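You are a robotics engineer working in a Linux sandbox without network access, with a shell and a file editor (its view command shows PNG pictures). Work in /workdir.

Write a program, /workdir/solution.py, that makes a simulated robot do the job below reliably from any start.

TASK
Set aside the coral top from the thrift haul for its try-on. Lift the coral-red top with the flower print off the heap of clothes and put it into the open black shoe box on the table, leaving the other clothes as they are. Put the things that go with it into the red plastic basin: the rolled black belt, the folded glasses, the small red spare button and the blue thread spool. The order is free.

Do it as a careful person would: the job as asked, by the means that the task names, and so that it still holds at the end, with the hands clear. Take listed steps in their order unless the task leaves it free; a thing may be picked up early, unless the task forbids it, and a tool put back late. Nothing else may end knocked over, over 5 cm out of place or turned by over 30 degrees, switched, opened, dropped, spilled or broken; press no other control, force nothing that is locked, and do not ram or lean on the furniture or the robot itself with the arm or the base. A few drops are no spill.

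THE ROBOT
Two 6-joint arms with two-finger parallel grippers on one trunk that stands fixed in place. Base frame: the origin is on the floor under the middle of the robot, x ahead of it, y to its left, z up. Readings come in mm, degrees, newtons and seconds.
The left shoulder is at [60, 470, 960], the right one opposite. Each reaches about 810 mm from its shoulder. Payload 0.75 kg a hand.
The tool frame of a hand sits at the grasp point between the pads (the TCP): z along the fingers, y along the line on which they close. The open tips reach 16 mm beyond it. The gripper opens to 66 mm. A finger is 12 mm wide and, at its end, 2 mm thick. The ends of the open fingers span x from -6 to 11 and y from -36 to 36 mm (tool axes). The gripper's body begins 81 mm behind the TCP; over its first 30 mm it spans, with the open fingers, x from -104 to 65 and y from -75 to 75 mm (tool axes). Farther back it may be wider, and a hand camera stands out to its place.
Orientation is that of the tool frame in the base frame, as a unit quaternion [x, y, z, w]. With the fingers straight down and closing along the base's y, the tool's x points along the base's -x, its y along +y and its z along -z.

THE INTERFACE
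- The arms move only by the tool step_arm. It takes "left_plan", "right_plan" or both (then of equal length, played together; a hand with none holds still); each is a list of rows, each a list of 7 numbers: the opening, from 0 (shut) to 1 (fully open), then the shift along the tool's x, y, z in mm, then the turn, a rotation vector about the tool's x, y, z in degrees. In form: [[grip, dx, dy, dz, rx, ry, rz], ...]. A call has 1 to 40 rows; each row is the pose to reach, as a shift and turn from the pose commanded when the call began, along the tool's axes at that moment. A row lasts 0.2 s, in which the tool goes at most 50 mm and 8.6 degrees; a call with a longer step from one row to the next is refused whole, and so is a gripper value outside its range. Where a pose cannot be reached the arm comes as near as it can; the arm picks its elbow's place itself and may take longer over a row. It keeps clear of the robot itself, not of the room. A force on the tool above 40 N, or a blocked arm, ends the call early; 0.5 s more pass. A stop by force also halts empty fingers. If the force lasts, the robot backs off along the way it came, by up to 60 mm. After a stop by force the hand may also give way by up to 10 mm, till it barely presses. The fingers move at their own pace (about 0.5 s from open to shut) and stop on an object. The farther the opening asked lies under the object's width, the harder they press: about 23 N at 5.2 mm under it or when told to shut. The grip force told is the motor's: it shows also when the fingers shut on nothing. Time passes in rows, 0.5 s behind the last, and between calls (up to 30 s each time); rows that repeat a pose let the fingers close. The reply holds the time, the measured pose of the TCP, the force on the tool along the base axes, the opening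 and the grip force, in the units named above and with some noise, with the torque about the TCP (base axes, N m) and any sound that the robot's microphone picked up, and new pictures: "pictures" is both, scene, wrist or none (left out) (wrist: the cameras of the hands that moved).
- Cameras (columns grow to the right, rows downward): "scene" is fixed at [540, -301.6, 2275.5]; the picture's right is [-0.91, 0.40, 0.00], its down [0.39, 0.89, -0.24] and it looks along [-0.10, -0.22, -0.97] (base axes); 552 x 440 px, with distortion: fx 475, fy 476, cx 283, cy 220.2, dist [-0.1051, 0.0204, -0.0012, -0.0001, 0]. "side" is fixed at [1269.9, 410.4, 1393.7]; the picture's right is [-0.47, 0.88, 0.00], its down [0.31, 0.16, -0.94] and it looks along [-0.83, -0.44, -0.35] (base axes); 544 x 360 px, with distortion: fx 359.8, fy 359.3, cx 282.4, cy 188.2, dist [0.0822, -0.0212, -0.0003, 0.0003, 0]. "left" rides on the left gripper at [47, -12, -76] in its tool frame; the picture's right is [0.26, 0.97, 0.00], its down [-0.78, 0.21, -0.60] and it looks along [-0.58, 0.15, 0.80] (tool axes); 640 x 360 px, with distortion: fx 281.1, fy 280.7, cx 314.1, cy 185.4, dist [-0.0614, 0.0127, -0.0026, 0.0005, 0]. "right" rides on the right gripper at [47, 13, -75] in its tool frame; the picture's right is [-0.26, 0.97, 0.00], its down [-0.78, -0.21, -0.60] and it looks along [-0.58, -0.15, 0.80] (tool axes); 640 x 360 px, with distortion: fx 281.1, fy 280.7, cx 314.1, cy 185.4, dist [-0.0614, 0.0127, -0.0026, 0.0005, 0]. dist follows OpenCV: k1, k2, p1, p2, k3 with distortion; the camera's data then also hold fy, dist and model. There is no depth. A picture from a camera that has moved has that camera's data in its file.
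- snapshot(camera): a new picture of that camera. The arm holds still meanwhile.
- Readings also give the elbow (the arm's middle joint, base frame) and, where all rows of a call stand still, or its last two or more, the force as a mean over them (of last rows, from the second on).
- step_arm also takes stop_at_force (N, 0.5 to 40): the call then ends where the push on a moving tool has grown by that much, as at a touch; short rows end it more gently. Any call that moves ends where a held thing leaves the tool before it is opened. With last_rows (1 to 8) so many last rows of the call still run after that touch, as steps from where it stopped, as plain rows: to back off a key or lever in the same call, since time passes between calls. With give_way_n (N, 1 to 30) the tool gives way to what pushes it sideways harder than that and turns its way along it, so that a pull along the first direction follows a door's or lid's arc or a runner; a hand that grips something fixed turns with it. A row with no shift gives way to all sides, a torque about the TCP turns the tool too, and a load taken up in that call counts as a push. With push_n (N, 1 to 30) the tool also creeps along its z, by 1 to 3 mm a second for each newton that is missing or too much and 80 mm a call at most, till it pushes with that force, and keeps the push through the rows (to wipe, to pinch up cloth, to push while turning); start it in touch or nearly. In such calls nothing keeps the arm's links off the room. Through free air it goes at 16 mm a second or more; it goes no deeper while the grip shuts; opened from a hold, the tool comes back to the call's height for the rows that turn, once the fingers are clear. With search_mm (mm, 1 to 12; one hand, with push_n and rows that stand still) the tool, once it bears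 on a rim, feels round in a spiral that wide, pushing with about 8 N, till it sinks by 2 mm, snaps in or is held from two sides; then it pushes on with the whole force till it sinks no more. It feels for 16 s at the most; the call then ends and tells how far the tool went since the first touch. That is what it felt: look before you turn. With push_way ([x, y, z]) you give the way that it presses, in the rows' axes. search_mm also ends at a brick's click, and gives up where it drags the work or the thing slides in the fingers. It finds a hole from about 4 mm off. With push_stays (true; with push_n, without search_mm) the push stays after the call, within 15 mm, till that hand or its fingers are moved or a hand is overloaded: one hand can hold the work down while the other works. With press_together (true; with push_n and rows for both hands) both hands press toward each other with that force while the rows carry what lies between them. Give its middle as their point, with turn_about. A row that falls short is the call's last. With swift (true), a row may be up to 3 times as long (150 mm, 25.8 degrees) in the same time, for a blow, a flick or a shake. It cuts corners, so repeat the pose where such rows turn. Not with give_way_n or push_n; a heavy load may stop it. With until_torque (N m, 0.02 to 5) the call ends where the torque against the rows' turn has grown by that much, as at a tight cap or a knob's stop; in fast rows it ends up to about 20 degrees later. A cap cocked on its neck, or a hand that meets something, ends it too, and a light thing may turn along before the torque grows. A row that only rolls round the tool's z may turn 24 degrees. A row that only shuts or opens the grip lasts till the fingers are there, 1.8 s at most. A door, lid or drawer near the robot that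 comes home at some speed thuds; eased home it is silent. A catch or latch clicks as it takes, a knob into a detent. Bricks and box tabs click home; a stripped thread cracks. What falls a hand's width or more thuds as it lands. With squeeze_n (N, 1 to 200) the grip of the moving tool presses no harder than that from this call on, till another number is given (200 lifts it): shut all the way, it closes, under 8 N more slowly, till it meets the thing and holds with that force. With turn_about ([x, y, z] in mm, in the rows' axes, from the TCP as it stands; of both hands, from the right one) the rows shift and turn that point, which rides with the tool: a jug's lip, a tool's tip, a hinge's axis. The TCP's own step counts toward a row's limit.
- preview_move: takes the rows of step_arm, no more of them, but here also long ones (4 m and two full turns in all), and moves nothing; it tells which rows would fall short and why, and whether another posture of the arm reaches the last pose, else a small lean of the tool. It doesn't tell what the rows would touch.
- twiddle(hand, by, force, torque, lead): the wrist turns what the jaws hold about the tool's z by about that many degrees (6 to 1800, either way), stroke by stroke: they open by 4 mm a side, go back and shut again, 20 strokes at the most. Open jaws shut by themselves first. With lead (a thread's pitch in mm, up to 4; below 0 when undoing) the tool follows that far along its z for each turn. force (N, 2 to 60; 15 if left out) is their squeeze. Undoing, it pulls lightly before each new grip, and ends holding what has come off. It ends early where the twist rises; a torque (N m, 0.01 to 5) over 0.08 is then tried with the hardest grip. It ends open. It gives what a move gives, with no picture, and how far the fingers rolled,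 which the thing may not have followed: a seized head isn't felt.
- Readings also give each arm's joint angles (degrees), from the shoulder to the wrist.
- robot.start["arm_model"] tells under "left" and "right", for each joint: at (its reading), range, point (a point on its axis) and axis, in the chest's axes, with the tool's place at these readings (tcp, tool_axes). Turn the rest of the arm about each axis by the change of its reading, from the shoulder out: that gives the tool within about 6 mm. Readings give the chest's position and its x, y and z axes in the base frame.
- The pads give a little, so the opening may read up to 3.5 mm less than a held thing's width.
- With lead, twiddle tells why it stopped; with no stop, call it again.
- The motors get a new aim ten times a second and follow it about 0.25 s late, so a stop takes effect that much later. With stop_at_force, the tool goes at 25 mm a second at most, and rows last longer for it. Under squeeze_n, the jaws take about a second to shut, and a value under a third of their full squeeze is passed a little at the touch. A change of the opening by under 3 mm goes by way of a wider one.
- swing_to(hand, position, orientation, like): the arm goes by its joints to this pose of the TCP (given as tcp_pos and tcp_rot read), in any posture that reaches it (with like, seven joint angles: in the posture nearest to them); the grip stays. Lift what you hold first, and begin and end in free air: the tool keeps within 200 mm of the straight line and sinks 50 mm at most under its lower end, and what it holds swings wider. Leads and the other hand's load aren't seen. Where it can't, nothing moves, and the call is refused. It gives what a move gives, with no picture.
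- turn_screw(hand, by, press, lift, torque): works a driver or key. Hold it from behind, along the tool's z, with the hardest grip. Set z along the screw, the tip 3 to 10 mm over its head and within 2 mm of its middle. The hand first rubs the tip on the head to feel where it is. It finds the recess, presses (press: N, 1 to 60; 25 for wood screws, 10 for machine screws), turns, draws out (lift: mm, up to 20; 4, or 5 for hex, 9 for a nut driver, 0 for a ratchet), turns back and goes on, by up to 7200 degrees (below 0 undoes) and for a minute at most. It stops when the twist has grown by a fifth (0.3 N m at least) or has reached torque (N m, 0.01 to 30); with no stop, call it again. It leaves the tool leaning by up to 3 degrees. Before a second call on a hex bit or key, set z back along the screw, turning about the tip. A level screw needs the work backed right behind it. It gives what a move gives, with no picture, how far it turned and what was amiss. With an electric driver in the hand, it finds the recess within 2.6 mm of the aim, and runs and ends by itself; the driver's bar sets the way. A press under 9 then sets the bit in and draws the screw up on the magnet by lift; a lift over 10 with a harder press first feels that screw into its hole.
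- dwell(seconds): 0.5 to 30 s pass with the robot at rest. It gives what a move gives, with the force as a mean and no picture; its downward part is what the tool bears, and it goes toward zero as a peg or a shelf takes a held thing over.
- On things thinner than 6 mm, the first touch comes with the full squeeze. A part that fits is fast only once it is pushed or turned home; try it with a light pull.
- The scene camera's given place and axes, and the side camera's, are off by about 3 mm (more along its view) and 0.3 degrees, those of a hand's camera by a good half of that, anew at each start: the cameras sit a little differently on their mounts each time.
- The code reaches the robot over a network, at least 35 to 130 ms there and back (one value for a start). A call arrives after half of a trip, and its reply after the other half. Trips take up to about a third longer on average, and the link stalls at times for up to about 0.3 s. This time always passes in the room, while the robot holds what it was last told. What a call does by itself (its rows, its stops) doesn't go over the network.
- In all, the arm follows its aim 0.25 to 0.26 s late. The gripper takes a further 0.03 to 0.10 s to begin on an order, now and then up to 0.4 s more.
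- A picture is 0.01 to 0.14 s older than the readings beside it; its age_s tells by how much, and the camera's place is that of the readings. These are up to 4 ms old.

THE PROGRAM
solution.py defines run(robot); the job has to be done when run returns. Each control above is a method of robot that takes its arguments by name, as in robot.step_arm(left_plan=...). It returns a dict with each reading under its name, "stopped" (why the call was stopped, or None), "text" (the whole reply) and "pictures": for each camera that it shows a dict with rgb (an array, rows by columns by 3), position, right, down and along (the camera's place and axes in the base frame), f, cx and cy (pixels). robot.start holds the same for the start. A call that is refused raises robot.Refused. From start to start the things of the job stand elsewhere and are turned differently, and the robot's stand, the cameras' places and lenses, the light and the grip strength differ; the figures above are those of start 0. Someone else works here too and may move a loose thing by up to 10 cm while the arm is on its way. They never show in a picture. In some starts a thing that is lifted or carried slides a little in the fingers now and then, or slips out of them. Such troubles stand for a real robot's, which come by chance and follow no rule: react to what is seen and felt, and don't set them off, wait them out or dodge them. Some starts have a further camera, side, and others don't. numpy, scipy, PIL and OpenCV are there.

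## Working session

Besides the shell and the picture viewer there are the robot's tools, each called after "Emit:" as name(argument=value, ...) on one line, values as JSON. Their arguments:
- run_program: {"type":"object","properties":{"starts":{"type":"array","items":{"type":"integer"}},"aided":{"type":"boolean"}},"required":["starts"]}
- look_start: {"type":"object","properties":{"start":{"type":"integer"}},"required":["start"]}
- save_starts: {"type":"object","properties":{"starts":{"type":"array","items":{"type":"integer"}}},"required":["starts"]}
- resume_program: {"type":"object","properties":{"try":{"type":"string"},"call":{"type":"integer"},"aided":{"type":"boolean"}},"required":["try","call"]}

Start 0 reads:
t: 0.0
left_tcp_pos: [396.7, 470.5, 1101.2]
left_tcp_rot: [0.0, 1.0, 0.001, -0.005]
left_wrist_force: [-0.7, -0.6, -0.3]
left_wrist_torque: [-0.02, 0.01, 0.0]
left_finger_gap: 66.0
left_grasp_force: 0.0
left_joint angles: [0.0, -3.5, 0.0, 86.2, -0.1, 97.9, -0.1]
left_elbow: [100.9, 470.1, 1263.1]
right_tcp_pos: [318.5, -402.0, 1105.9]
right_tcp_rot: [-0.001, 1.0, -0.001, -0.005]
right_wrist_force: [-0.2, 0.3, 0.7]
right_wrist_torque: [0.01, 0.01, 0.0]
right_finger_gap: 66.0
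right_grasp_force: 0.0
right_joint angles: [14.7, -16.5, 0.0, 98.6, 0.1, 98.5, 14.6]
right_elbow: [33.2, -477.1, 1265.0]
chest position: [-0.0, 0.2, 959.9]
chest axes: [[1.0, 0.0, 0.0], [0.0, 1.0, 0.0], [0.0, 0.0, 1.0]]
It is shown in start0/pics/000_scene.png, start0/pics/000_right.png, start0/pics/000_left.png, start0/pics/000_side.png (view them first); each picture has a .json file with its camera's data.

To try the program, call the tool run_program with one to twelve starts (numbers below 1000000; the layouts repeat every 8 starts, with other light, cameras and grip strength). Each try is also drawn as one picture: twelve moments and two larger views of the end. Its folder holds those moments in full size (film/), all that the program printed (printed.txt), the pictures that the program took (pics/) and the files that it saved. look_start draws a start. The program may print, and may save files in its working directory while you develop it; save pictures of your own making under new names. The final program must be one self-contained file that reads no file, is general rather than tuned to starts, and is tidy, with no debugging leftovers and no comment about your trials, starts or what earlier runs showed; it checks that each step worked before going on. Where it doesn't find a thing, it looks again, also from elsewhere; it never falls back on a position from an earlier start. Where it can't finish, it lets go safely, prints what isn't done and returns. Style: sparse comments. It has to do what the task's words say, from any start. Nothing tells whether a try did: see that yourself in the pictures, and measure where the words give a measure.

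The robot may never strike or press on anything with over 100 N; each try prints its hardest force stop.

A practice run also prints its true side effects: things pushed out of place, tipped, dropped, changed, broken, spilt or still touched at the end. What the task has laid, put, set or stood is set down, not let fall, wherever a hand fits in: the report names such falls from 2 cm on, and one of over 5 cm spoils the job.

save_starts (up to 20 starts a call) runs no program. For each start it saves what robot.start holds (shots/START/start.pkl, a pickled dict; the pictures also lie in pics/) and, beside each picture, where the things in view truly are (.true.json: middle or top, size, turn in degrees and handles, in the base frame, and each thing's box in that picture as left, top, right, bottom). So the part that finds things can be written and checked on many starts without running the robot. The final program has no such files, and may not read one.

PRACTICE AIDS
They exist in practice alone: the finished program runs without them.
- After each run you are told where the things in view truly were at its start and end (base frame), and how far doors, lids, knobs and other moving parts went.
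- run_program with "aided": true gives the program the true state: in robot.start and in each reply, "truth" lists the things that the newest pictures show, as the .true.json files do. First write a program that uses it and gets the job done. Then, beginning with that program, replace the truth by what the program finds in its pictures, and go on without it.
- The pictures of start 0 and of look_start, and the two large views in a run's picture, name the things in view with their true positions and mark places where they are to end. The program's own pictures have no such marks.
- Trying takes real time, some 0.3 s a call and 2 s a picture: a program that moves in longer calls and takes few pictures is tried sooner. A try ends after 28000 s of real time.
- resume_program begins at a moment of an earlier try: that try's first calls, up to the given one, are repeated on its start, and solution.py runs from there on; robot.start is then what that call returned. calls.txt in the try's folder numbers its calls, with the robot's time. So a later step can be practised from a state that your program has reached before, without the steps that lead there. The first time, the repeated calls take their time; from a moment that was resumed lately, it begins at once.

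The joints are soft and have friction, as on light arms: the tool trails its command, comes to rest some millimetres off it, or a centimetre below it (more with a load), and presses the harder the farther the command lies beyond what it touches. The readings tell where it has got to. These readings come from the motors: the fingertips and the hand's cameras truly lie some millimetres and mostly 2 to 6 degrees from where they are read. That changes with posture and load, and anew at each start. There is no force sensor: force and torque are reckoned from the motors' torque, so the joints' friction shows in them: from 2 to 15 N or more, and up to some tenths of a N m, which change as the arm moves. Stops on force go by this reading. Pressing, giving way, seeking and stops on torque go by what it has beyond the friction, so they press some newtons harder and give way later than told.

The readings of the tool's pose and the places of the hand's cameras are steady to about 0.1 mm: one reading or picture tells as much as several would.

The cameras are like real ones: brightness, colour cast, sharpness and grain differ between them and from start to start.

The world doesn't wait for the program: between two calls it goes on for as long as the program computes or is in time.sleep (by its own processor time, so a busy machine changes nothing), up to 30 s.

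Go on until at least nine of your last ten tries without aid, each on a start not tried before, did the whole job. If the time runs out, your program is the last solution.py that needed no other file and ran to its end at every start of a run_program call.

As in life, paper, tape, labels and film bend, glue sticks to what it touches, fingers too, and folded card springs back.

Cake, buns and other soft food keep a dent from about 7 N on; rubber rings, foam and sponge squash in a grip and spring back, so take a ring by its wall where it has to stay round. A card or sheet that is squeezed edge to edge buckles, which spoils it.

```bash
cd /workdir; ls -laR . | head -50; cat start0/pics/*.json; nproc; free -g; python3 -c "import cv2, scipy, numpy, sys; print(cv2.__version__, scipy.__version__, numpy.__version__, sys.version)"; pip list 2>/dev/null
```

```text
.:
total 16
drwxr-xr-x  4 agent agent 4096 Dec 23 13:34 .
drwxr-xr-x 22 root  root  4096 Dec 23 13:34 ..
drwxr-xr-x  2 agent agent 4096 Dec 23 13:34 pics
drwxr-xr-x  3 agent agent 4096 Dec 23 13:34 start0

./pics:
total 8
drwxr-xr-x 2 agent agent 4096 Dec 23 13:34 .
drwxr-xr-x 4 agent agent 4096 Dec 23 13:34 ..

./start0:
total 12
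drwxr-xr-x 3 agent agent 4096 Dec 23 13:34 .
drwxr-xr-x 4 agent agent 4096 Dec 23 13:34 ..
drwxr-xr-x 2 agent agent 4096 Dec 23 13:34 pics

./start0/pics:
total 1252
drwxr-xr-x 2 agent agent   4096 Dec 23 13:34 .
drwxr-xr-x 3 agent agent   4096 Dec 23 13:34 ..
-rw-r--r-- 1 agent agent    273 Jan  1  1970 000_left.json
-rw-r--r-- 1 agent agent 291450 Jan  1  1970 000_left.png
-rw-r--r-- 1 agent agent    276 Jan  1  1970 000_right.json
-rw-r--r-- 1 agent agent 322830 Jan  1  1970 000_right.png
-rw-r--r-- 1 agent agent    276 Jan  1  1970 000_scene.json
-rw-r--r-- 1 agent agent 322508 Jan  1  1970 000_scene.png
-rw-r--r-- 1 agent agent    274 Jan  1  1970 000_side.json
-rw-r--r-- 1 agent agent 312649 Jan  1  1970 000_side.png
{"position": [350.3, 458.6, 1176.6], "right": [-0.2554, 0.9668, 0.0039], "down": [0.7817, 0.2042, 0.5893], "along": [0.569, 0.1535, -0.808], "f": 281.1, "cx": 314.1, "cy": 185.4, "fy": 280.7, "dist": [-0.0614, 0.0127, -0.0026, 0.0005, 0], "model": "radial", "age_s": 0.032}{"position": [272.2, -388.9, 1181.7], "right": [0.255, 0.9669, -0.0034], "down": [0.7813, -0.2041, 0.5897], "along": [0.5696, -0.153, -0.8076], "f": 281.1, "cx": 314.1, "cy": 185.4, "fy": 280.7, "dist": [-0.0614, 0.0127, -0.0026, 0.0005, 0], "model": "radial", "age_s": 0.023}{"position": [540.0, -301.6, 2275.5], "right": [-0.9145, 0.4047, 0.0], "down": [0.3924, 0.8868, -0.244], "along": [-0.0987, -0.2231, -0.9698], "f": 475.0, "cx": 283.0, "cy": 220.2, "fy": 476.0, "dist": [-0.1051, 0.0204, -0.0012, -0.0001, 0], "model": "radial", "age_s": 0.036}{"position": [1269.9, 410.4, 1393.7], "right": [-0.4705, 0.8824, 0.0], "down": [0.306, 0.1631, -0.9379], "along": [-0.8277, -0.4413, -0.3468], "f": 359.8, "cx": 282.4, "cy": 188.2, "fy": 359.3, "dist": [0.0822, -0.0212, -0.0003, 0.0003, 0], "model":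 "radial", "age_s": 0.05}2
               total        used        free      shared  buff/cache   available
Mem:               3           0           3           0           0           3
Swap:              0           0           0
4.12.0 1.16.1 2.3.5 3.13.15 (main, Aug  5 2026, 12:25:43) [GCC 15.3.0]
```

View /workdir/start0/pics/000_scene.png

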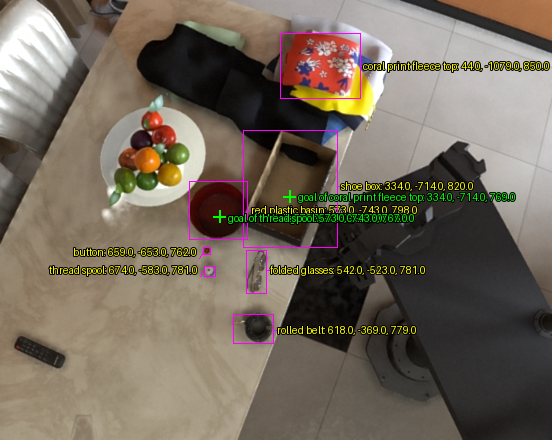

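View /workdir/start0/pics/000_right.png

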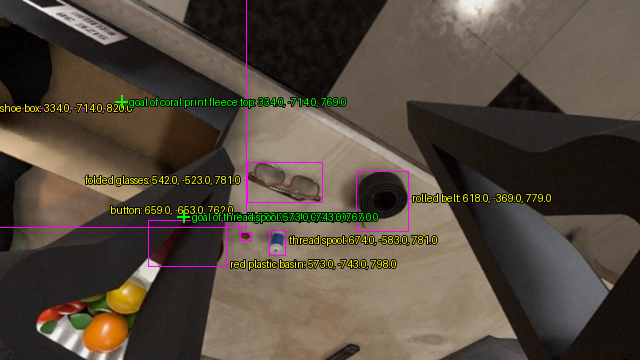

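View /workdir/start0/pics/000_left.png

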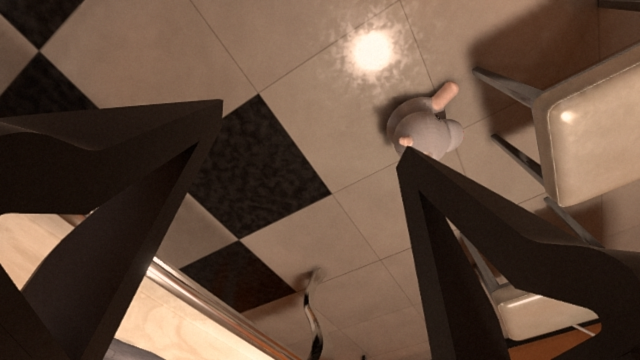

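View /workdir/start0/pics/000_side.png

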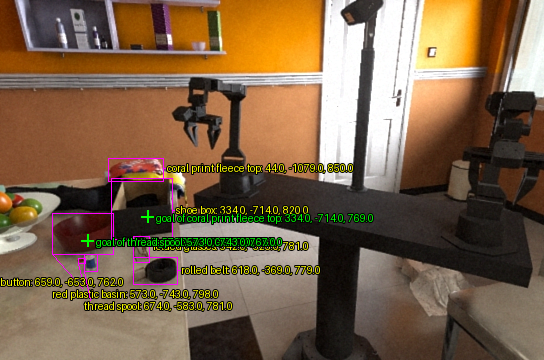

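Emit:
save_starts(starts=[0,1,2,3,4,5,6,7,8,9,10,11,12,13,14,15,16,17,18,19])

```text
shots/0: start.pkl, pics/000_scene.true.json, pics/000_right.true.json, pics/000_left.true.json, pics/000_side.true.json
shots/1: start.pkl, pics/000_scene.true.json, pics/000_right.true.json, pics/000_left.true.json, pics/000_side.true.json
shots/2: start.pkl, pics/000_scene.true.json, pics/000_right.true.json, pics/000_left.true.json, pics/000_side.true.json
shots/3: start.pkl, pics/000_scene.true.json, pics/000_right.true.json, pics/000_left.true.json, pics/000_side.true.json
shots/4: start.pkl, pics/000_scene.true.json, pics/000_right.true.json, pics/000_left.true.json, pics/000_side.true.json
shots/5: start.pkl, pics/000_scene.true.json, pics/000_right.true.json, pics/000_left.true.json, pics/000_side.true.json
shots/6: start.pkl, pics/000_scene.true.json, pics/000_right.true.json, pics/000_left.true.json, pics/000_side.true.json
shots/7: start.pkl, pics/000_scene.true.json, pics/000_right.true.json, pics/000_left.true.json, pics/000_side.true.json
shots/8: start.pkl, pics/000_scene.true.json, pics/000_right.true.json, pics/000_left.true.json, pics/000_side.true.json
shots/9: start.pkl, pics/000_scene.true.json, pics/000_right.true.json, pics/000_left.true.json, pics/000_side.true.json
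shots/10: start.pkl, pics/000_scene.true.json, pics/000_right.true.json, pics/000_left.true.json, pics/000_side.true.json
shots/11: start.pkl, pics/000_scene.true.json, pics/000_right.true.json, pics/000_left.true.json, pics/000_side.true.json
shots/12: start.pkl, pics/000_scene.true.json, pics/000_right.true.json, pics/000_left.true.json, pics/000_side.true.json
shots/13: start.pkl, pics/000_scene.true.json, pics/000_right.true.json, pics/000_left.true.json, pics/000_side.true.json
shots/14: start.pkl, pics/000_scene.true.json, pics/000_right.true.json, pics/000_left.true.json, pics/000_side.true.json
shots/15: start.pkl, pics/000_scene.true.json, pics/000_right.true.json, pics/000_left.true.json, pics/000_side.true.json
shots/16: start.pkl, pics/000_scene.true.json, pics/000_right.true.json, pics/000_left.true.json, pics/000_side.true.json
shots/17: start.pkl, pics/000_scene.true.json, pics/000_right.true.json, pics/000_left.true.json, pics/000_side.true.json
shots/18: start.pkl, pics/000_scene.true.json, pics/000_right.true.json, pics/000_left.true.json, pics/000_side.true.json
shots/19: start.pkl, pics/000_scene.true.json, pics/000_right.true.json, pics/000_left.true.json, pics/000_side.true.json
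```

```bash
cd /workdir; ls -R shots/0; cat shots/0/pics/000_scene.true.json; echo; python3 -c "
import pickle, numpy as np
d=pickle.load(open('shots/0/start.pkl','rb'))
for k,v in d.items():
    if k=='pictures':
        for c,p in v.items():
            print(c,{kk:(vv if kk!='rgb' else vv.shape) for kk,vv in p.items()})
    else: print(k,repr(v))
"
```

```text
shots/0:
pics
start.pkl

shots/0/pics:
000_left.json
000_left.png
000_left.true.json
000_right.json
000_right.png
000_right.true.json
000_scene.json
000_scene.png
000_scene.true.json
000_side.json
000_side.png
000_side.true.json
{"time_s": 0.0, "things": [{"name": "rolled belt", "centre": [618.0, -369.0, 779.0], "size": [124.0, 86.0, 38.0], "yaw": -38.0, "tilt": 1, "foot_top_z": [759.0, 798.0], "box": [233, 314, 273, 343]}, {"name": "red plastic basin", "centre": [573.0, -743.0, 798.0], "size": [184.0, 179.0, 76.0], "yaw": -135.0, "tilt": 0, "foot_top_z": [760.0, 836.0], "box": [189, 181, 247, 239]}, {"name": "folded glasses", "centre": [542.0, -523.0, 781.0], "size": [138.0, 50.0, 41.0], "yaw": -128.0, "tilt": 0, "foot_top_z": [760.0, 801.0], "box": [246, 250, 266, 293]}, {"name": "button", "centre": [659.0, -653.0, 762.0], "size": [22.0, 21.0, 4.0], "yaw": 99.0, "tilt": 0, "foot_top_z": [760.0, 764.0], "box": [203, 247, 210, 254]}, {"name": "thread spool", "centre": [674.0, -583.0, 781.0], "size": [28.0, 28.0, 43.0], "yaw": -72.0, "tilt": 0, "foot_top_z": [760.0, 803.0], "box": [204, 266, 215, 276]}, {"name": "coral print fleece top", "centre": [44.0, -1079.0, 850.0], "corners": [[83.0, -1222.0, 838.0], [213.0, -1072.0, 830.0], [26.0, -926.0, 840.0], [-92.0, -1085.0, 851.0]], "top_z": 880.0, "own_corners": [[209.0, -1053.0, 842.0], [213.0, -1072.0, 830.0], [159.0, -1101.0, 851.0], [155.0, -1085.0, 853.0]], "lies_open":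 0.33, "neck": [48.0, -1196.0, 816.0], "box": [280, 33, 360, 98]}, {"name": "shoe box", "centre": [334.0, -714.0, 820.0], "size": [311.0, 191.0, 116.0], "yaw": -136.0, "tilt": 1, "foot_top_z": [760.0, 880.0], "box": [243, 130, 337, 247]}]}
stopped None
text 't: 0.0\nleft_tcp_pos: [396.7, 470.5, 1101.2]\nleft_tcp_rot: [0.0, 1.0, 0.001, -0.005]\nleft_wrist_force: [-0.7, -0.6, -0.3]\nleft_wrist_torque: [-0.02, 0.01, 0.0]\nleft_finger_gap: 66.0\nleft_grasp_force: 0.0\nleft_joint angles: [0.0, -3.5, 0.0, 86.2, -0.1, 97.9, -0.1]\nleft_elbow: [100.9, 470.1, 1263.1]\nright_tcp_pos: [318.5, -402.0, 1105.9]\nright_tcp_rot: [-0.001, 1.0, -0.001, -0.005]\nright_wrist_force: [-0.2, 0.3, 0.7]\nright_wrist_torque: [0.01, 0.01, 0.0]\nright_finger_gap: 66.0\nright_grasp_force: 0.0\nright_joint angles: [14.7, -16.5, 0.0, 98.6, 0.1, 98.5, 14.6]\nright_elbow: [33.2, -477.1, 1265.0]\nchest position: [-0.0, 0.2, 959.9]\nchest axes: [[1.0, 0.0, 0.0], [0.0, 1.0, 0.0], [0.0, 0.0, 1.0]]'
t 0.0
left_tcp_pos [396.7, 470.5, 1101.2]
left_tcp_rot [0.0, 1.0, 0.001, -0.005]
left_wrist_force [-0.7, -0.6, -0.3]
left_wrist_torque [-0.02, 0.01, 0.0]
left_finger_gap 66.0
left_grasp_force 0.0
left_joint angles [0.0, -3.5, 0.0, 86.2, -0.1, 97.9, -0.1]
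left_elbow [100.9, 470.1, 1263.1]
right_tcp_pos [318.5, -402.0, 1105.9]
right_tcp_rot [-0.001, 1.0, -0.001, -0.005]
right_wrist_force [-0.2, 0.3, 0.7]
right_wrist_torque [0.01, 0.01, 0.0]
right_finger_gap 66.0
right_grasp_force 0.0
right_joint angles [14.7, -16.5, 0.0, 98.6, 0.1, 98.5, 14.6]
right_elbow [33.2, -477.1, 1265.0]
chest position [-0.0, 0.2, 959.9]
chest axes [[1.0, 0.0, 0.0], [0.0, 1.0, 0.0], [0.0, 0.0, 1.0]]
scene {'position': array([ 540. , -301.6, 2275.5]), 'right': array([-0.9145,  0.4047,  0.    ]), 'down': array([ 0.3924,  0.8868, -0.244 ]), 'along': array([-0.0987, -0.2231, -0.9698]), 'f': 475.0, 'cx': 283.0, 'cy': 220.2, 'fy': 476.0, 'dist': array([-1.051e-01,  2.040e-02, -1.200e-03, -1.000e-04,  0.000e+00]), 'model': 'radial', 'age_s': 0.036, 'rgb': (440, 552, 3)}
right {'position': array([ 272.2, -388.9, 1181.7]), 'right': array([ 0.255 ,  0.9669, -0.0034]), 'down': array([ 0.7813, -0.2041,  0.5897]), 'along': array([ 0.5696, -0.153 , -0.8076]), 'f': 281.1, 'cx': 314.1, 'cy': 185.4, 'fy': 280.7, 'dist': array([-0.0614,  0.0127, -0.0026,  0.0005,  0.    ]), 'model': 'radial', 'age_s': 0.023, 'rgb': (360, 640, 3)}
left {'position': array([ 350.3,  458.6, 1176.6]), 'right': array([-0.2554,  0.9668,  0.0039]), 'down': array([0.7817, 0.2042, 0.5893]), 'along': array([ 0.569 ,  0.1535, -0.808 ]), 'f': 281.1, 'cx': 314.1, 'cy': 185.4, 'fy': 280.7, 'dist': array([-0.0614,  0.0127, -0.0026,  0.0005,  0.    ]), 'model': 'radial', 'age_s': 0.032, 'rgb': (360, 640, 3)}
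side {'position': array([1269.9,  410.4, 1393.7]), 'right': array([-0.4705,  0.8824,  0.    ]), 'down': array([ 0.306 ,  0.1631, -0.9379]), 'along': array([-0.8277, -0.4413, -0.3468]), 'f': 359.8, 'cx': 282.4, 'cy': 188.2, 'fy': 359.3, 'dist': array([ 0.0822, -0.0212, -0.0003,  0.0003,  0.    ]), 'model': 'radial', 'age_s': 0.05, 'rgb': (360, 544, 3)}
arm_model {'left': {'at': [-0.05, -3.48, 0.0, 86.22, -0.06, 97.91, -0.12], 'range': [[-175.0, 175.0], [-104.0, 70.0], [0.0, 0.0], [2.0, 178.0], [-175.0, 175.0], [-105.0, 126.0], [-175.0, 175.0]], 'point': [[60.0, 470.0, -48.1], [60.0, 470.0, 0.0], [60.0, 470.0, 0.0], [101.2, 470.0, 303.1], [299.6, 470.2, 328.3], [398.8, 470.3, 341.0], [397.7, 470.4, 236.2]], 'axis': [[0.0, 0.0, -1.0], [-0.0009, 1.0, 0.0], [0.0, 0.0, 0.0], [-0.0009, 1.0, 0.0], [-0.992, -0.0009, -0.1264], [-0.001, 1.0, 0.001], [0.0113, -0.001, 0.9999]], 'slides': [False, False, False, False, False, False, False], 'tcp': [396.6, 470.5, 141.2], 'tool_axes': [[-0.9999, 0.0002, 0.0105], [0.0002, 1.0, 0.001], [-0.0105, 0.001, -0.9999]]}, 'right': {'at': [14.7, -16.46, 0.0, 98.58, 0.07, 98.49, 14.59], 'range': [[-175.0, 175.0], [-104.0, 70.0], [0.0, 0.0], [2.0, 178.0], [-175.0, 175.0], [-105.0, 126.0], [-175.0, 175.0]], 'point': [[60.0, -470.0, -48.0], [60.0, -470.0, 0.0], [60.0, -470.0, 0.0], [33.0, -477.1, 304.6], [224.6, -426.8, 332.0], [320.4, -401.7, 345.7], [319.3, -401.8, 241.0]], 'axis': [[0.0, 0.0, 1.0], [-0.2538, 0.9673, 0.0], [0.0, 0.0, 0.0], [-0.2538, 0.9673, 0.0], [0.9581, 0.2514, 0.1371], [-0.254, 0.9672, 0.0012], [-0.0107, -0.0016, -0.9999]], 'slides': [False, False, False, False, False, False, False], 'tcp': [318.4, -402.0, 146.0], 'tool_axes': [[-1.0, -0.0013, 0.0099], [-0.0013, 1.0, -0.0016], [-0.0099, -0.0016, -1.0]]}}
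```

```bash
cd /workdir; mkdir -p w; python3 -c "
import pickle, numpy as np, cv2, json
ims=[]
for s in range(20):
    d=pickle.load(open(f'shots/{s}/start.pkl','rb'))
    p=d['pictures']['scene']
    print(s, list(d['pictures']), p['position'], p['along'], p['f'], p['rgb'].shape, d['right_tcp_pos'], d['left_tcp_pos'], d['chest position'])
    im=p['rgb'][:,:,::-1].copy()
    cv2.putText(im,str(s),(5,25),0,0.8,(0,255,0),2)
    ims.append(cv2.resize(im,(552,440)))
for k in range(2):
    cv2.imwrite(f'w/m{k}.png',np.vstack([np.hstack(ims[k*8+i*4:k*8+i*4+4]) for i in range(2)]))
"
```

```text
0 ['scene', 'right', 'left', 'side'] [ 540.  -301.6 2275.5] [-0.0987 -0.2231 -0.9698] 475.0 (440, 552, 3) [318.5, -402.0, 1105.9] [396.7, 470.5, 1101.2] [-0.0, 0.2, 959.9]
1 ['scene', 'right', 'left', 'side'] [ 905.4  276.8 2024.4] [-0.3491 -0.0724 -0.9343] 378.7 (440, 552, 3) [395.6, -469.8, 1036.7] [321.5, 410.1, 1167.8] [-0.0, -0.0, 960.1]
2 ['scene', 'right', 'left', 'side'] [ 515.9  502.7 2029.2] [-0.1077 -0.1506 -0.9827] 474.8 (440, 552, 3) [395.8, -469.9, 1036.3] [341.2, 416.5, 1143.3] [0.1, 0.0, 960.0]
3 ['scene', 'right', 'left', 'side'] [ 455.3  319.5 2138.5] [ 0.1411  0.0943 -0.9855] 532.3 (440, 552, 3) [395.9, -469.1, 1036.4] [304.5, 435.3, 1100.9] [-0.1, -0.1, 960.1]
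4 ['scene', 'right', 'left', 'side'] [ 573.1  294.8 2087.3] [-0.09    0.0868 -0.9922] 489.6 (440, 552, 3) [396.0, -469.3, 1036.5] [318.2, 340.7, 1135.3] [-0.0, -0.0, 960.0]
5 ['scene', 'right', 'left', 'side'] [ 766.6 -512.3 2214.5] [-0.2761 -0.0453 -0.9601] 545.3 (440, 552, 3) [314.4, -475.8, 1143.9] [397.0, 469.7, 1138.9] [0.0, 0.0, 960.0]
6 ['scene', 'right', 'left', 'side'] [ 932.3  541.4 2339.6] [-0.3301 -0.1274 -0.9353] 545.3 (440, 552, 3) [395.9, -469.4, 1036.7] [388.8, 457.0, 1086.0] [-0.1, 0.0, 960.1]
7 ['scene', 'right', 'left', 'side'] [ 768.3 -152.7 2193.3] [-0.2765 -0.3412 -0.8984] 545.3 (440, 552, 3) [295.4, -436.5, 1101.5] [396.9, 469.9, 1098.6] [0.1, 0.1, 960.2]
8 ['scene', 'right', 'left', 'side'] [ 518.1 -668.2 2249.9] [-0.1215  0.0043 -0.9926] 474.8 (440, 552, 3) [332.7, -443.6, 1108.3] [396.3, 470.5, 1103.5] [-0.1, -0.0, 960.0]
9 ['scene', 'right', 'left', 'side'] [ 586.   578.1 2030.2] [-0.0993 -0.1457 -0.9843] 427.2 (440, 552, 3) [395.7, -470.1, 1037.0] [328.0, 340.9, 1125.9] [0.1, -0.0, 960.1]
10 ['scene', 'right', 'left', 'side'] [ 464.1  697.4 2332.6] [-0.0313 -0.2446 -0.9691] 542.4 (440, 552, 3) [395.9, -470.2, 1036.6] [332.7, 405.5, 1117.2] [-0.0, -0.1, 960.0]
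11 ['scene', 'right', 'left', 'side'] [ 670.9  604.9 2059.1] [-0.0409 -0.141  -0.9892] 454.4 (440, 552, 3) [396.0, -469.3, 1036.4] [298.2, 385.9, 1171.9] [-0.1, 0.1, 959.9]
12 ['scene', 'right', 'left', 'side'] [ 582.3  -83.3 2067.4] [-0.0911  0.3188 -0.9434] 439.7 (440, 552, 3) [396.3, -469.4, 1036.6] [350.6, 462.9, 1126.4] [0.0, 0.0, 959.9]
13 ['scene', 'right', 'left', 'side'] [ 431.1 -304.1 2293.2] [-0.0176 -0.2033 -0.979 ] 501.9 (440, 552, 3) [355.4, -446.3, 1120.2] [396.8, 469.5, 1115.5] [0.1, 0.1, 959.9]
14 ['scene', 'right', 'left', 'side'] [ 333.7  502.7 2046.7] [ 0.1326 -0.0828 -0.9877] 545.3 (440, 552, 3) [396.0, -469.5, 1036.8] [279.6, 352.9, 1193.3] [0.1, -0.1, 960.1]
15 ['scene', 'right', 'left', 'side'] [ 586.3 -419.1 2262.1] [-0.1778 -0.1777 -0.9679] 533.8 (440, 552, 3) [332.6, -445.1, 1168.7] [396.1, 469.9, 1036.6] [-0.2, 0.2, 959.9]
16 ['scene', 'right', 'left', 'side'] [ 319.5 -492.6 2288.2] [ 0.0745 -0.0764 -0.9943] 479.9 (440, 552, 3) [259.8, -328.2, 1193.0] [395.7, 470.8, 1036.0] [-0.0, -0.0, 960.1]
17 ['scene', 'right', 'left', 'side'] [ 613.2  579.1 2026.9] [-0.1212 -0.1501 -0.9812] 425.9 (440, 552, 3) [395.7, -470.0, 1036.9] [275.4, 378.5, 1123.7] [0.2, -0.2, 960.0]
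18 ['scene', 'right', 'left', 'side'] [ 313.7  487.6 2030. ] [ 0.0847 -0.1305 -0.9878] 458.2 (440, 552, 3) [395.9, -469.8, 1036.3] [324.8, 406.6, 1108.6] [0.0, 0.1, 960.2]
19 ['scene', 'right', 'left', 'side'] [ 837.7  471.  2051.2] [-0.2053  0.0167 -0.9786] 421.0 (440, 552, 3) [396.2, -469.1, 1036.5] [272.2, 418.4, 1084.8] [-0.0, 0.1, 960.1]
```

View /workdir/w/m0.png

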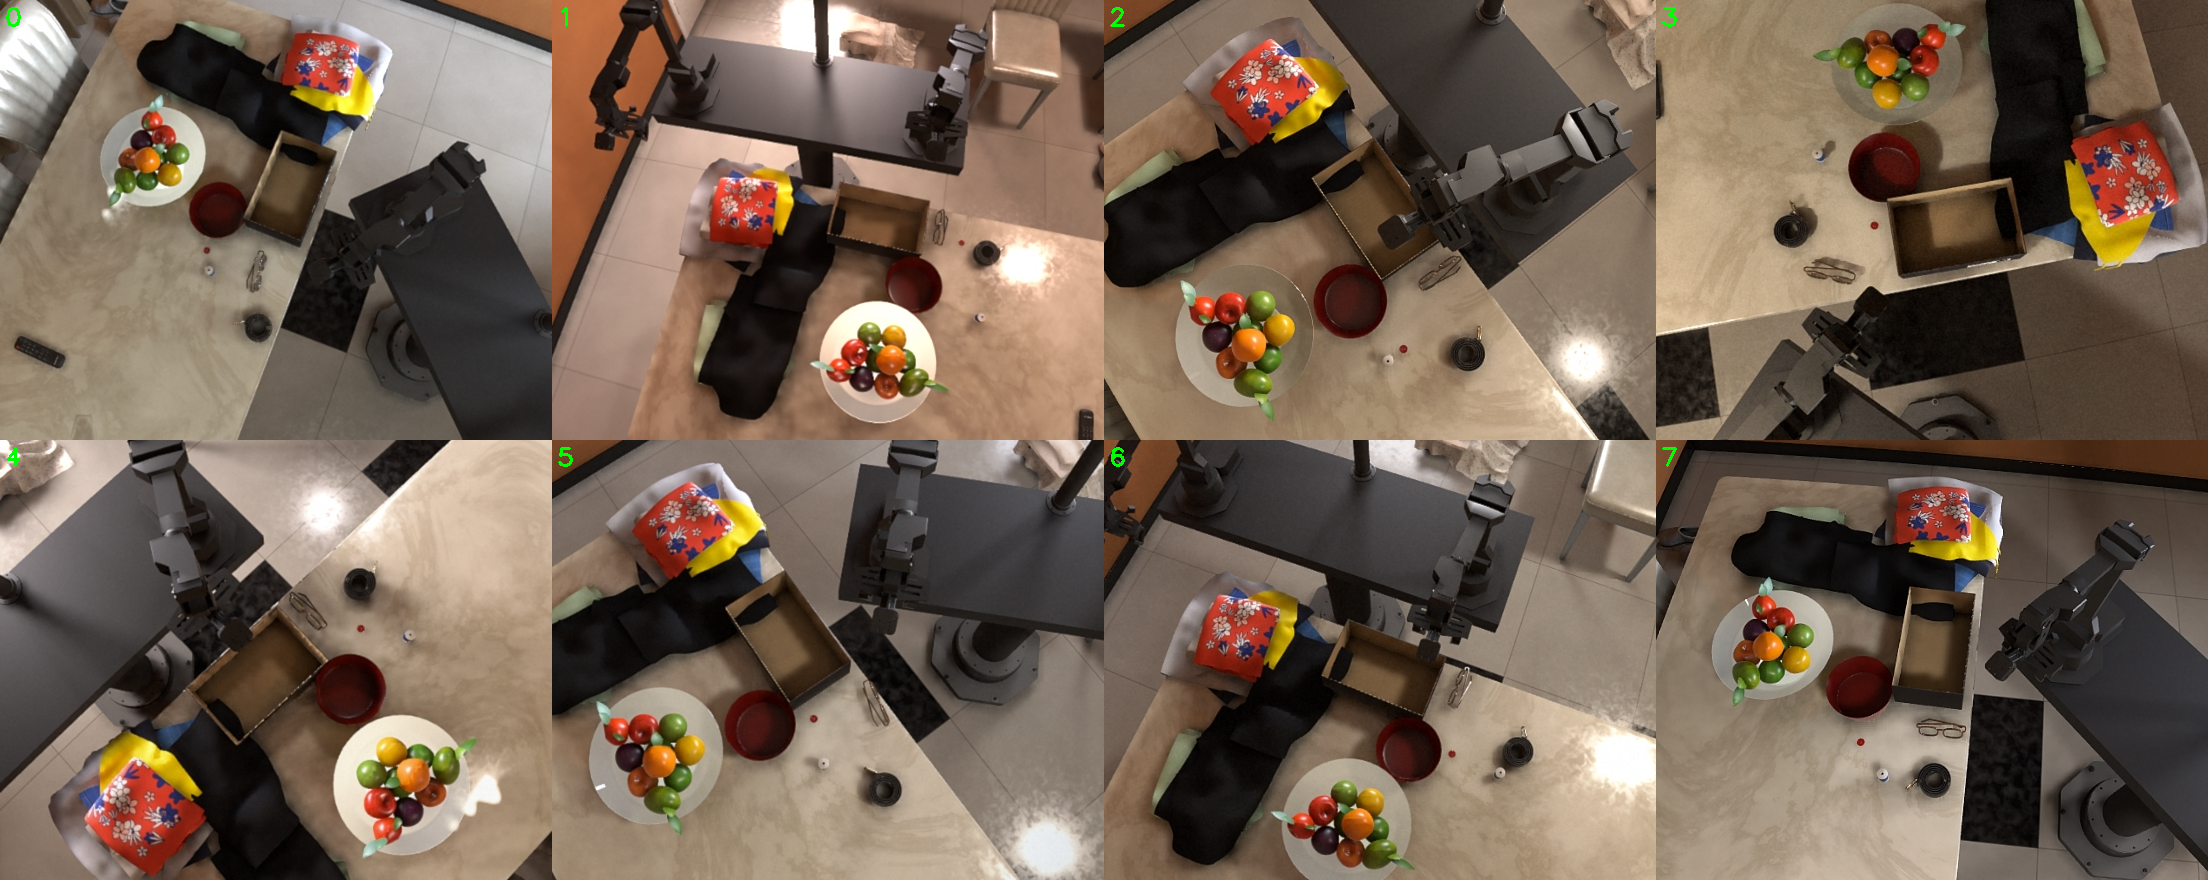

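View /workdir/w/m1.png

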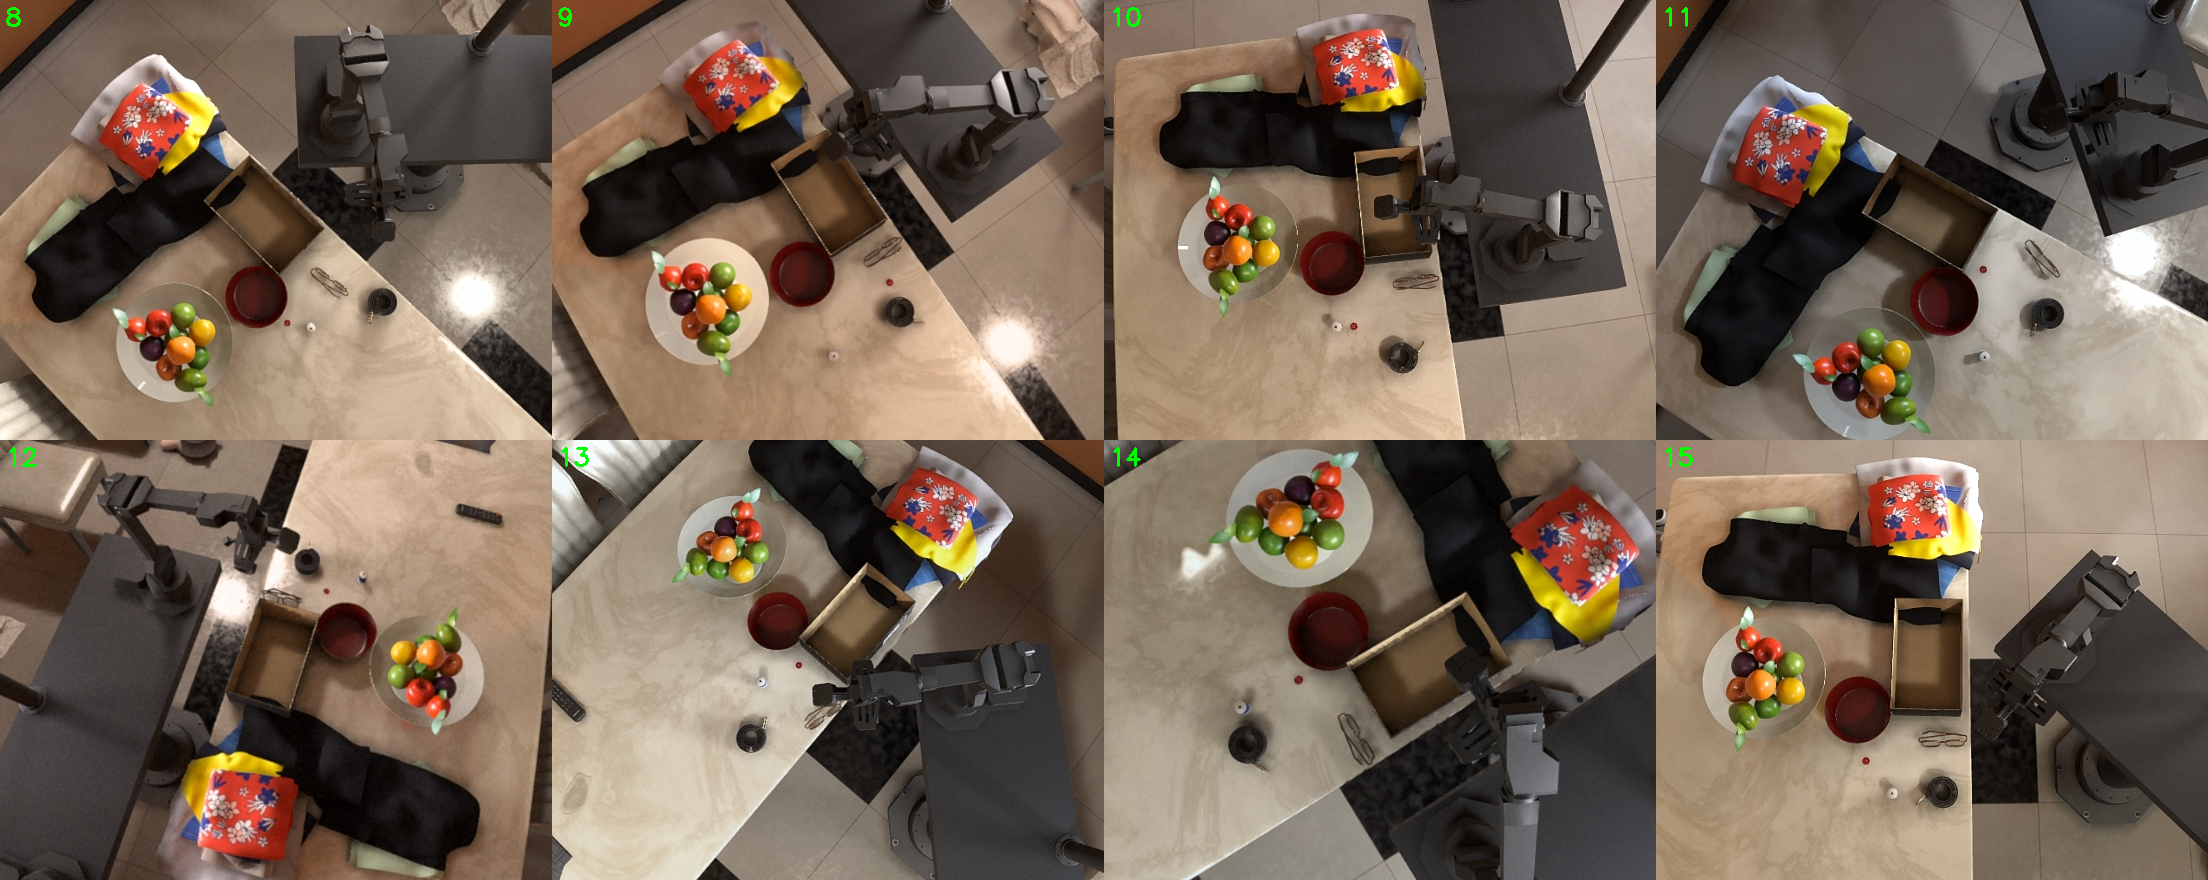

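```bash
cd /workdir; python3 -c "
import json,glob
for s in range(20):
    T={}
    for f in glob.glob(f'shots/{s}/pics/*.true.json'):
        for t in json.load(open(f))['things']:
            T.setdefault(t['name'],t)
    sc=[t['name'] for t in json.load(open(f'shots/{s}/pics/000_scene.true.json'))['things']]
    print('---',s)
    for n in sorted(T):
        t=dict(T[n]); t.pop('box'); t.pop('name'); t.pop('own_corners',None)
        print('  ',n,'' if n in sc else 'NOT-IN-SCENE',*[v for v in t.values()])
"
```

```text
--- 0
   button  [659.0, -653.0, 762.0] [22.0, 21.0, 4.0] 99.0 0 [760.0, 764.0]
   coral print fleece top  [44.0, -1079.0, 850.0] [[83.0, -1222.0, 838.0], [213.0, -1072.0, 830.0], [26.0, -926.0, 840.0], [-92.0, -1085.0, 851.0]] 880.0 0.33 [48.0, -1196.0, 816.0]
   folded glasses  [542.0, -523.0, 781.0] [138.0, 50.0, 41.0] -128.0 0 [760.0, 801.0]
   red plastic basin  [573.0, -743.0, 798.0] [184.0, 179.0, 76.0] -135.0 0 [760.0, 836.0]
   rolled belt  [618.0, -369.0, 779.0] [124.0, 86.0, 38.0] -38.0 1 [759.0, 798.0]
   shoe box  [334.0, -714.0, 820.0] [311.0, 191.0, 116.0] -136.0 1 [760.0, 880.0]
   thread spool  [674.0, -583.0, 781.0] [28.0, 28.0, 43.0] -72.0 0 [760.0, 803.0]
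--- 1
   button  [433.0, 640.0, 762.0] [22.0, 21.0, 4.0] 0.0 0 [760.0, 764.0]
   coral print fleece top  [494.0, -132.0, 850.0] [[623.0, -205.0, 838.0], [608.0, -8.0, 830.0], [374.0, -37.0, 840.0], [402.0, -232.0, 851.0]] 880.0 0.33 [580.0, -212.0, 816.0]
   denim shorts  [484.0, -105.0, 822.0] [[596.0, 20.0, 801.0], [432.0, 26.0, 805.0], [334.0, -226.0, 791.0], [569.0, -234.0, 802.0]] 853.0 0.51 [596.0, 20.0, 801.0]
   folded glasses  [400.0, 560.0, 781.0] [138.0, 50.0, 41.0] 0.0 0 [760.0, 801.0]
   navy vest top  [456.0, -160.0, 772.0] [[691.0, -79.0, 767.0], [316.0, 45.0, 769.0], [275.0, -248.0, 707.0], [604.0, -331.0, 735.0]] 798.0 0.58 [422.0, -262.0, 770.0]
   red plastic basin  [630.0, 480.0, 798.0] [184.0, 179.0, 76.0] -90.0 0 [760.0, 836.0]
   rolled belt  [451.0, 739.0, 779.0] [124.0, 86.0, 38.0] 119.0 1 [759.0, 798.0]
   shoe box  [441.0, 332.0, 820.0] [311.0, 191.0, 116.0] -91.0 1 [760.0, 880.0]Traceback (most recent call last):
  File "<string>", line 11, in <module>
    t=dict(T[n]); t.pop('box'); t.pop('name'); t.pop('own_corners',None)
                  ~~~~~^^^^^^^
KeyError: 'box'
```

```bash
cd /workdir; python3 -c "
import json,glob
for s in range(20):
    T={}
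    for f in glob.glob(f'shots/{s}/pics/*.true.json'):
        for t in json.load(open(f))['things']:
            T.setdefault(t['name'],t)
    sc=[t['name'] for t in json.load(open(f'shots/{s}/pics/000_scene.true.json'))['things']]
    print('---',s, [n for n in T if n not in sc])
    o=[]
    for n in ['button','thread spool','folded glasses','rolled belt','red plastic basin','shoe box','coral print fleece top']:
        t=T.get(n)
        o.append(n.split()[-1]+' '+(str([int(v) for v in t['centre']])+' '+str(t.get('yaw','')) if t else 'none'))
    print('; '.join(o))
print(json.dumps(json.load(open('shots/1/pics/000_scene.true.json'))))
"
```

```text
--- 0 []
button [659, -653, 762] 99.0; spool [674, -583, 781] -72.0; glasses [542, -523, 781] -128.0; belt [618, -369, 779] -38.0; basin [573, -743, 798] -135.0; box [334, -714, 820] -136.0; top [44, -1079, 850] 
--- 1 []
button [433, 640, 762] 0.0; spool [685, 719, 781] -166.0; glasses [400, 560, 781] 0.0; belt [451, 739, 779] 119.0; basin [630, 480, 798] -90.0; box [441, 332, 820] -91.0; top [494, -132, 850] 
--- 2 []
button [543, 608, 762] -79.0; spool [592, 606, 781] -99.0; glasses [350, 510, 781] 0.0; belt [403, 705, 779] -155.0; basin [580, 430, 798] -90.0; box [391, 282, 820] -91.0; top [444, -182, 850] 
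--- 3 []
button [540, 591, 762] 20.0; spool [610, 820, 781] 63.0; glasses [378, 612, 781] -66.0; belt [418, 770, 779] 33.0; basin [672, 644, 798] -45.0; box [643, 405, 820] -46.0; top [1008, 114, 850] 
--- 4 []
button [535, 629, 762] 142.0; spool [641, 704, 781] 20.0; glasses [400, 560, 781] 0.0; belt [443, 727, 779] 94.0; basin [630, 480, 798] -90.0; box [441, 332, 820] -91.0; top [494, -132, 850] 
--- 5 []
button [523, -615, 762] -93.0; spool [640, -568, 781] 60.0; glasses [463, -460, 781] -148.0; belt [670, -415, 779] -133.0; basin [573, -743, 798] -135.0; box [335, -714, 820] -136.0; top [44, -1079, 850] 
--- 6 []
button [584, 600, 762] 169.0; spool [594, 744, 781] 68.0; glasses [392, 561, 781] -2.0; belt [498, 774, 779] -178.0; basin [630, 480, 798] -90.0; box [441, 332, 820] -91.0; top [494, -132, 850] 
--- 7 []
button [656, -637, 762] 33.0; spool [664, -520, 781] 166.0; glasses [460, -530, 781] 136.0; belt [582, -432, 779] -24.0; basin [573, -743, 798] -135.0; box [335, -714, 820] -136.0; top [44, -1079, 850] 
--- 8 []
button [659, -653, 762] 99.0; spool [674, -583, 781] -72.0; glasses [542, -523, 781] -128.0; belt [618, -369, 779] -38.0; basin [573, -743, 798] -135.0; box [334, -714, 820] -136.0; top [44, -1079, 850] 
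--- 9 []
button [433, 640, 762] 0.0; spool [685, 719, 781] -166.0; glasses [400, 560, 781] 0.0; belt [451, 739, 779] 119.0; basin [630, 480, 798] -90.0; box [441, 332, 820] -91.0; top [494, -132, 850] 
--- 10 []
button [543, 608, 762] -79.0; spool [592, 606, 781] -99.0; glasses [350, 510, 781] 0.0; belt [403, 705, 779] -155.0; basin [580, 430, 798] -90.0; box [391, 282, 820] -91.0; top [444, -182, 850] 
--- 11 []
button [540, 591, 762] 20.0; spool [610, 820, 781] 63.0; glasses [378, 612, 781] -66.0; belt [418, 770, 779] 33.0; basin [672, 644, 798] -45.0; box [643, 405, 820] -46.0; top [1008, 114, 850] 
--- 12 []
button [535, 629, 762] 142.0; spool [641, 704, 781] 20.0; glasses [400, 560, 781] 0.0; belt [443, 727, 779] 94.0; basin [630, 480, 798] -90.0; box [441, 332, 820] -91.0; top [494, -132, 850] 
--- 13 []
button [523, -615, 762] -93.0; spool [640, -568, 781] 60.0; glasses [462, -460, 781] -148.0; belt [670, -415, 779] -133.0; basin [573, -743, 798] -135.0; box [334, -714, 820] -136.0; top [44, -1079, 850] 
--- 14 []
button [584, 600, 762] 169.0; spool [594, 744, 781] 68.0; glasses [392, 561, 781] -2.0; belt [498, 774, 779] -178.0; basin [630, 480, 798] -90.0; box [441, 332, 820] -91.0; top [494, -132, 850] 
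--- 15 []
button [655, -637, 762] 33.0; spool [664, -520, 781] 166.0; glasses [460, -530, 781] 136.0; belt [582, -432, 779] -24.0; basin [573, -743, 798] -135.0; box [334, -714, 820] -136.0; top [44, -1079, 850] 
--- 16 []
button [659, -653, 762] 99.0; spool [674, -583, 781] -72.0; glasses [542, -523, 781] -128.0; belt [618, -369, 779] -38.0; basin [573, -743, 798] -135.0; box [335, -714, 820] -136.0; top [44, -1079, 850] 
--- 17 []
button [433, 640, 762] 0.0; spool [685, 719, 781] -166.0; glasses [400, 560, 781] 0.0; belt [451, 739, 779] 119.0; basin [630, 480, 798] -90.0; box [441, 332, 820] -91.0; top [494, -132, 850] 
--- 18 []
button [543, 608, 762] -79.0; spool [592, 606, 781] -99.0; glasses [350, 510, 781] 0.0; belt [403, 705, 779] -155.0; basin [580, 430, 798] -90.0; box [391, 282, 820] -91.0; top [444, -182, 850] 
--- 19 []
button [540, 591, 762] 20.0; spool [610, 820, 781] 63.0; glasses [378, 612, 781] -66.0; belt [418, 770, 779] 33.0; basin [672, 644, 798] -45.0; box [643, 405, 820] -46.0; top [1008, 114, 850] 
{"time_s": 0.0, "things": [{"name": "rolled belt", "centre": [451.0, 739.0, 779.0], "size": [124.0, 86.0, 38.0], "yaw": 119.0, "tilt": 1, "foot_top_z": [759.0, 798.0], "box": [420, 240, 456, 267]}, {"name": "red plastic basin", "centre": [630.0, 480.0, 798.0], "size": [184.0, 179.0, 76.0], "yaw": -90.0, "tilt": 0, "foot_top_z": [760.0, 836.0], "box": [333, 256, 391, 314]}, {"name": "folded glasses", "centre": [400.0, 560.0, 781.0], "size": [138.0, 50.0, 41.0], "yaw": 0.0, "tilt": 0, "foot_top_z": [760.0, 801.0], "box": [381, 209, 397, 246]}, {"name": "button", "centre": [433.0, 640.0, 762.0], "size": [22.0, 21.0, 4.0], "yaw": 0.0, "tilt": 0, "foot_top_z": [760.0, 764.0], "box": [406, 240, 413, 246]}, {"name": "thread spool", "centre": [685.0, 719.0, 781.0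], "size": [28.0, 28.0, 43.0], "yaw": -166.0, "tilt": 0, "foot_top_z": [760.0, 803.0], "box": [421, 312, 434, 323]}, {"name": "coral print fleece top", "centre": [494.0, -132.0, 850.0], "corners": [[623.0, -205.0, 838.0], [608.0, -8.0, 830.0], [374.0, -37.0, 840.0], [402.0, -232.0, 851.0]], "top_z": 880.0, "own_corners": [[592.0, 3.0, 842.0], [608.0, -8.0, 830.0], [591.0, -66.0, 851.0], [577.0, -58.0, 853.0]], "lies_open": 0.33, "neck": [580.0, -212.0, 816.0], "box": [157, 178, 226, 249]}, {"name": "shoe box", "centre": [441.0, 332.0, 820.0], "size": [311.0, 191.0, 116.0], "yaw": -91.0, "tilt": 1, "foot_top_z": [760.0, 880.0], "box": [275, 181, 378, 260]}, {"name": "white sleeveless blouse", "centre": [466.0, -179.0, 778.0], "corners": [[679.0, -315.0, 761.0], [645.0, 10.0, 761.0], [288.0, -25.0, 745.0], [288.0, -341.0, 726.0]], "top_z": 807.0, "own_corners": [[645.0, 10.0, 761.0], [286.0, -31.0, 719.0], [313.0, -44.0, 784.0], [596.0, -19.0, 771.0]], "lies_open": 0.56, "neck": [453.0, -56.0, 789.0], "box": [127, 158, 237, 264]}, {"name": "navy vest top", "centre": [456.0, -160.0, 772.0], "corners": [[691.0, -79.0, 767.0], [316.0, 45.0, 769.0], [275.0, -248.0, 707.0], [604.0, -331.0, 735.0]], "top_z": 798.0, "own_corners": [[274.0, -237.0, 684.0], [593.0, -330.0, 709.0], [557.0, -329.0, 762.0], [283.0, -231.0, 746.0]], "lies_open": 0.58, "neck": [422.0, -262.0, 770.0], "box": [172, 164, 252, 273]}, {"name": "taupe knitted tank", "centre": [514.0, -127.0, 804.0], "corners": [[604.0, -264.0, 776.0], [600.0, -28.0, 793.0], [408.0, 1.0, 820.0], [411.0, -269.0, 794.0]], "top_z": 840.0, "own_corners": [[403.0, -258.0, 780.0], [411.0, -269.0, 794.0], [460.0, -238.0, 804.0], [448.0, -227.0, 807.0]], "lies_open": 0.34, "neck": [590.0, -209.0, 823.0], "box": [147, 186, 212, 249]},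 {"name": "denim shorts", "centre": [484.0, -105.0, 822.0], "corners": [[596.0, 20.0, 801.0], [432.0, 26.0, 805.0], [334.0, -226.0, 791.0], [569.0, -234.0, 802.0]], "top_z": 853.0, "own_corners": [[339.0, -230.0, 790.0], [334.0, -226.0, 791.0], [432.0, 26.0, 805.0], [434.0, 26.0, 799.0]], "lies_open": 0.51, "neck": [596.0, 20.0, 801.0], "box": [157, 170, 194, 226]}, {"name": "yellow halter top", "centre": [386.0, -74.0, 792.0], "corners": [[557.0, 29.0, 844.0], [280.0, -37.0, 727.0], [275.0, -85.0, 727.0], [537.0, -214.0, 821.0]], "top_z": 857.0, "own_corners": [[279.0, -43.0, 631.0], [275.0, -84.0, 631.0], [537.0, -214.0, 821.0], [557.0, 29.0, 844.0]], "lies_open": 0.99, "box": [194, 168, 241, 235]}]}
```

Emit:
look_start(start=2)

```text
t: 0.0
left_tcp_pos: [341.2, 416.5, 1143.3]
left_tcp_rot: [0.001, 1.0, 0.001, -0.003]
left_wrist_force: [-0.4, 0.5, 0.4]
left_wrist_torque: [-0.02, -0.03, 0.02]
left_finger_gap: 66.1
left_grasp_force: 0.1
left_joint angles: [10.8, -11.6, 0.0, 86.7, 0.0, 105.4, 10.7]
left_elbow: [58.1, 469.9, 1265.9]
right_tcp_pos: [395.8, -469.9, 1036.3]
right_tcp_rot: [-0.002, 1.0, -0.001, -0.005]
right_wrist_force: [-0.2, -0.2, -0.2]
right_wrist_torque: [-0.04, -0.06, -0.04]
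right_finger_gap: 66.1
right_grasp_force: 0.0
right_joint angles: [0.1, -3.9, 0.0, 99.1, -0.1, 85.4, -0.2]
right_elbow: [99.0, -469.9, 1263.0]
chest position: [0.1, 0.0, 960.0]
chest axes: [[1.0, 0.0, 0.0], [0.0, 1.0, 0.0], [0.0, 0.0, 1.0]]
pictures: runs/002_start2/pics/000_scene.png, runs/002_start2/pics/000_right.png, runs/002_start2/pics/000_left.png, runs/002_start2/pics/000_side.png
```

View /workdir/runs/002_start2/pics/000_left.png

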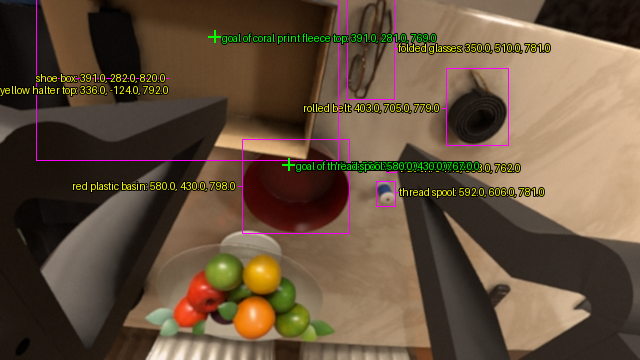

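```bash
cd /workdir; python3 -c "
import cv2, numpy as np
ims=[cv2.imread(f'shots/{s}/pics/000_side.png') for s in range(8)]
print([i.shape for i in ims])
ims=[cv2.resize(i,(544,360)) for i in ims]
cv2.imwrite('w/side.png',np.vstack([np.hstack(ims[i*3:i*3+3]) for i in range(2)]+[np.hstack(ims[6:8]+ims[:1])]))
"
```

```text
[(360, 544, 3), (360, 544, 3), (360, 544, 3), (360, 544, 3), (360, 544, 3), (360, 544, 3), (360, 544, 3), (360, 544, 3)]
```

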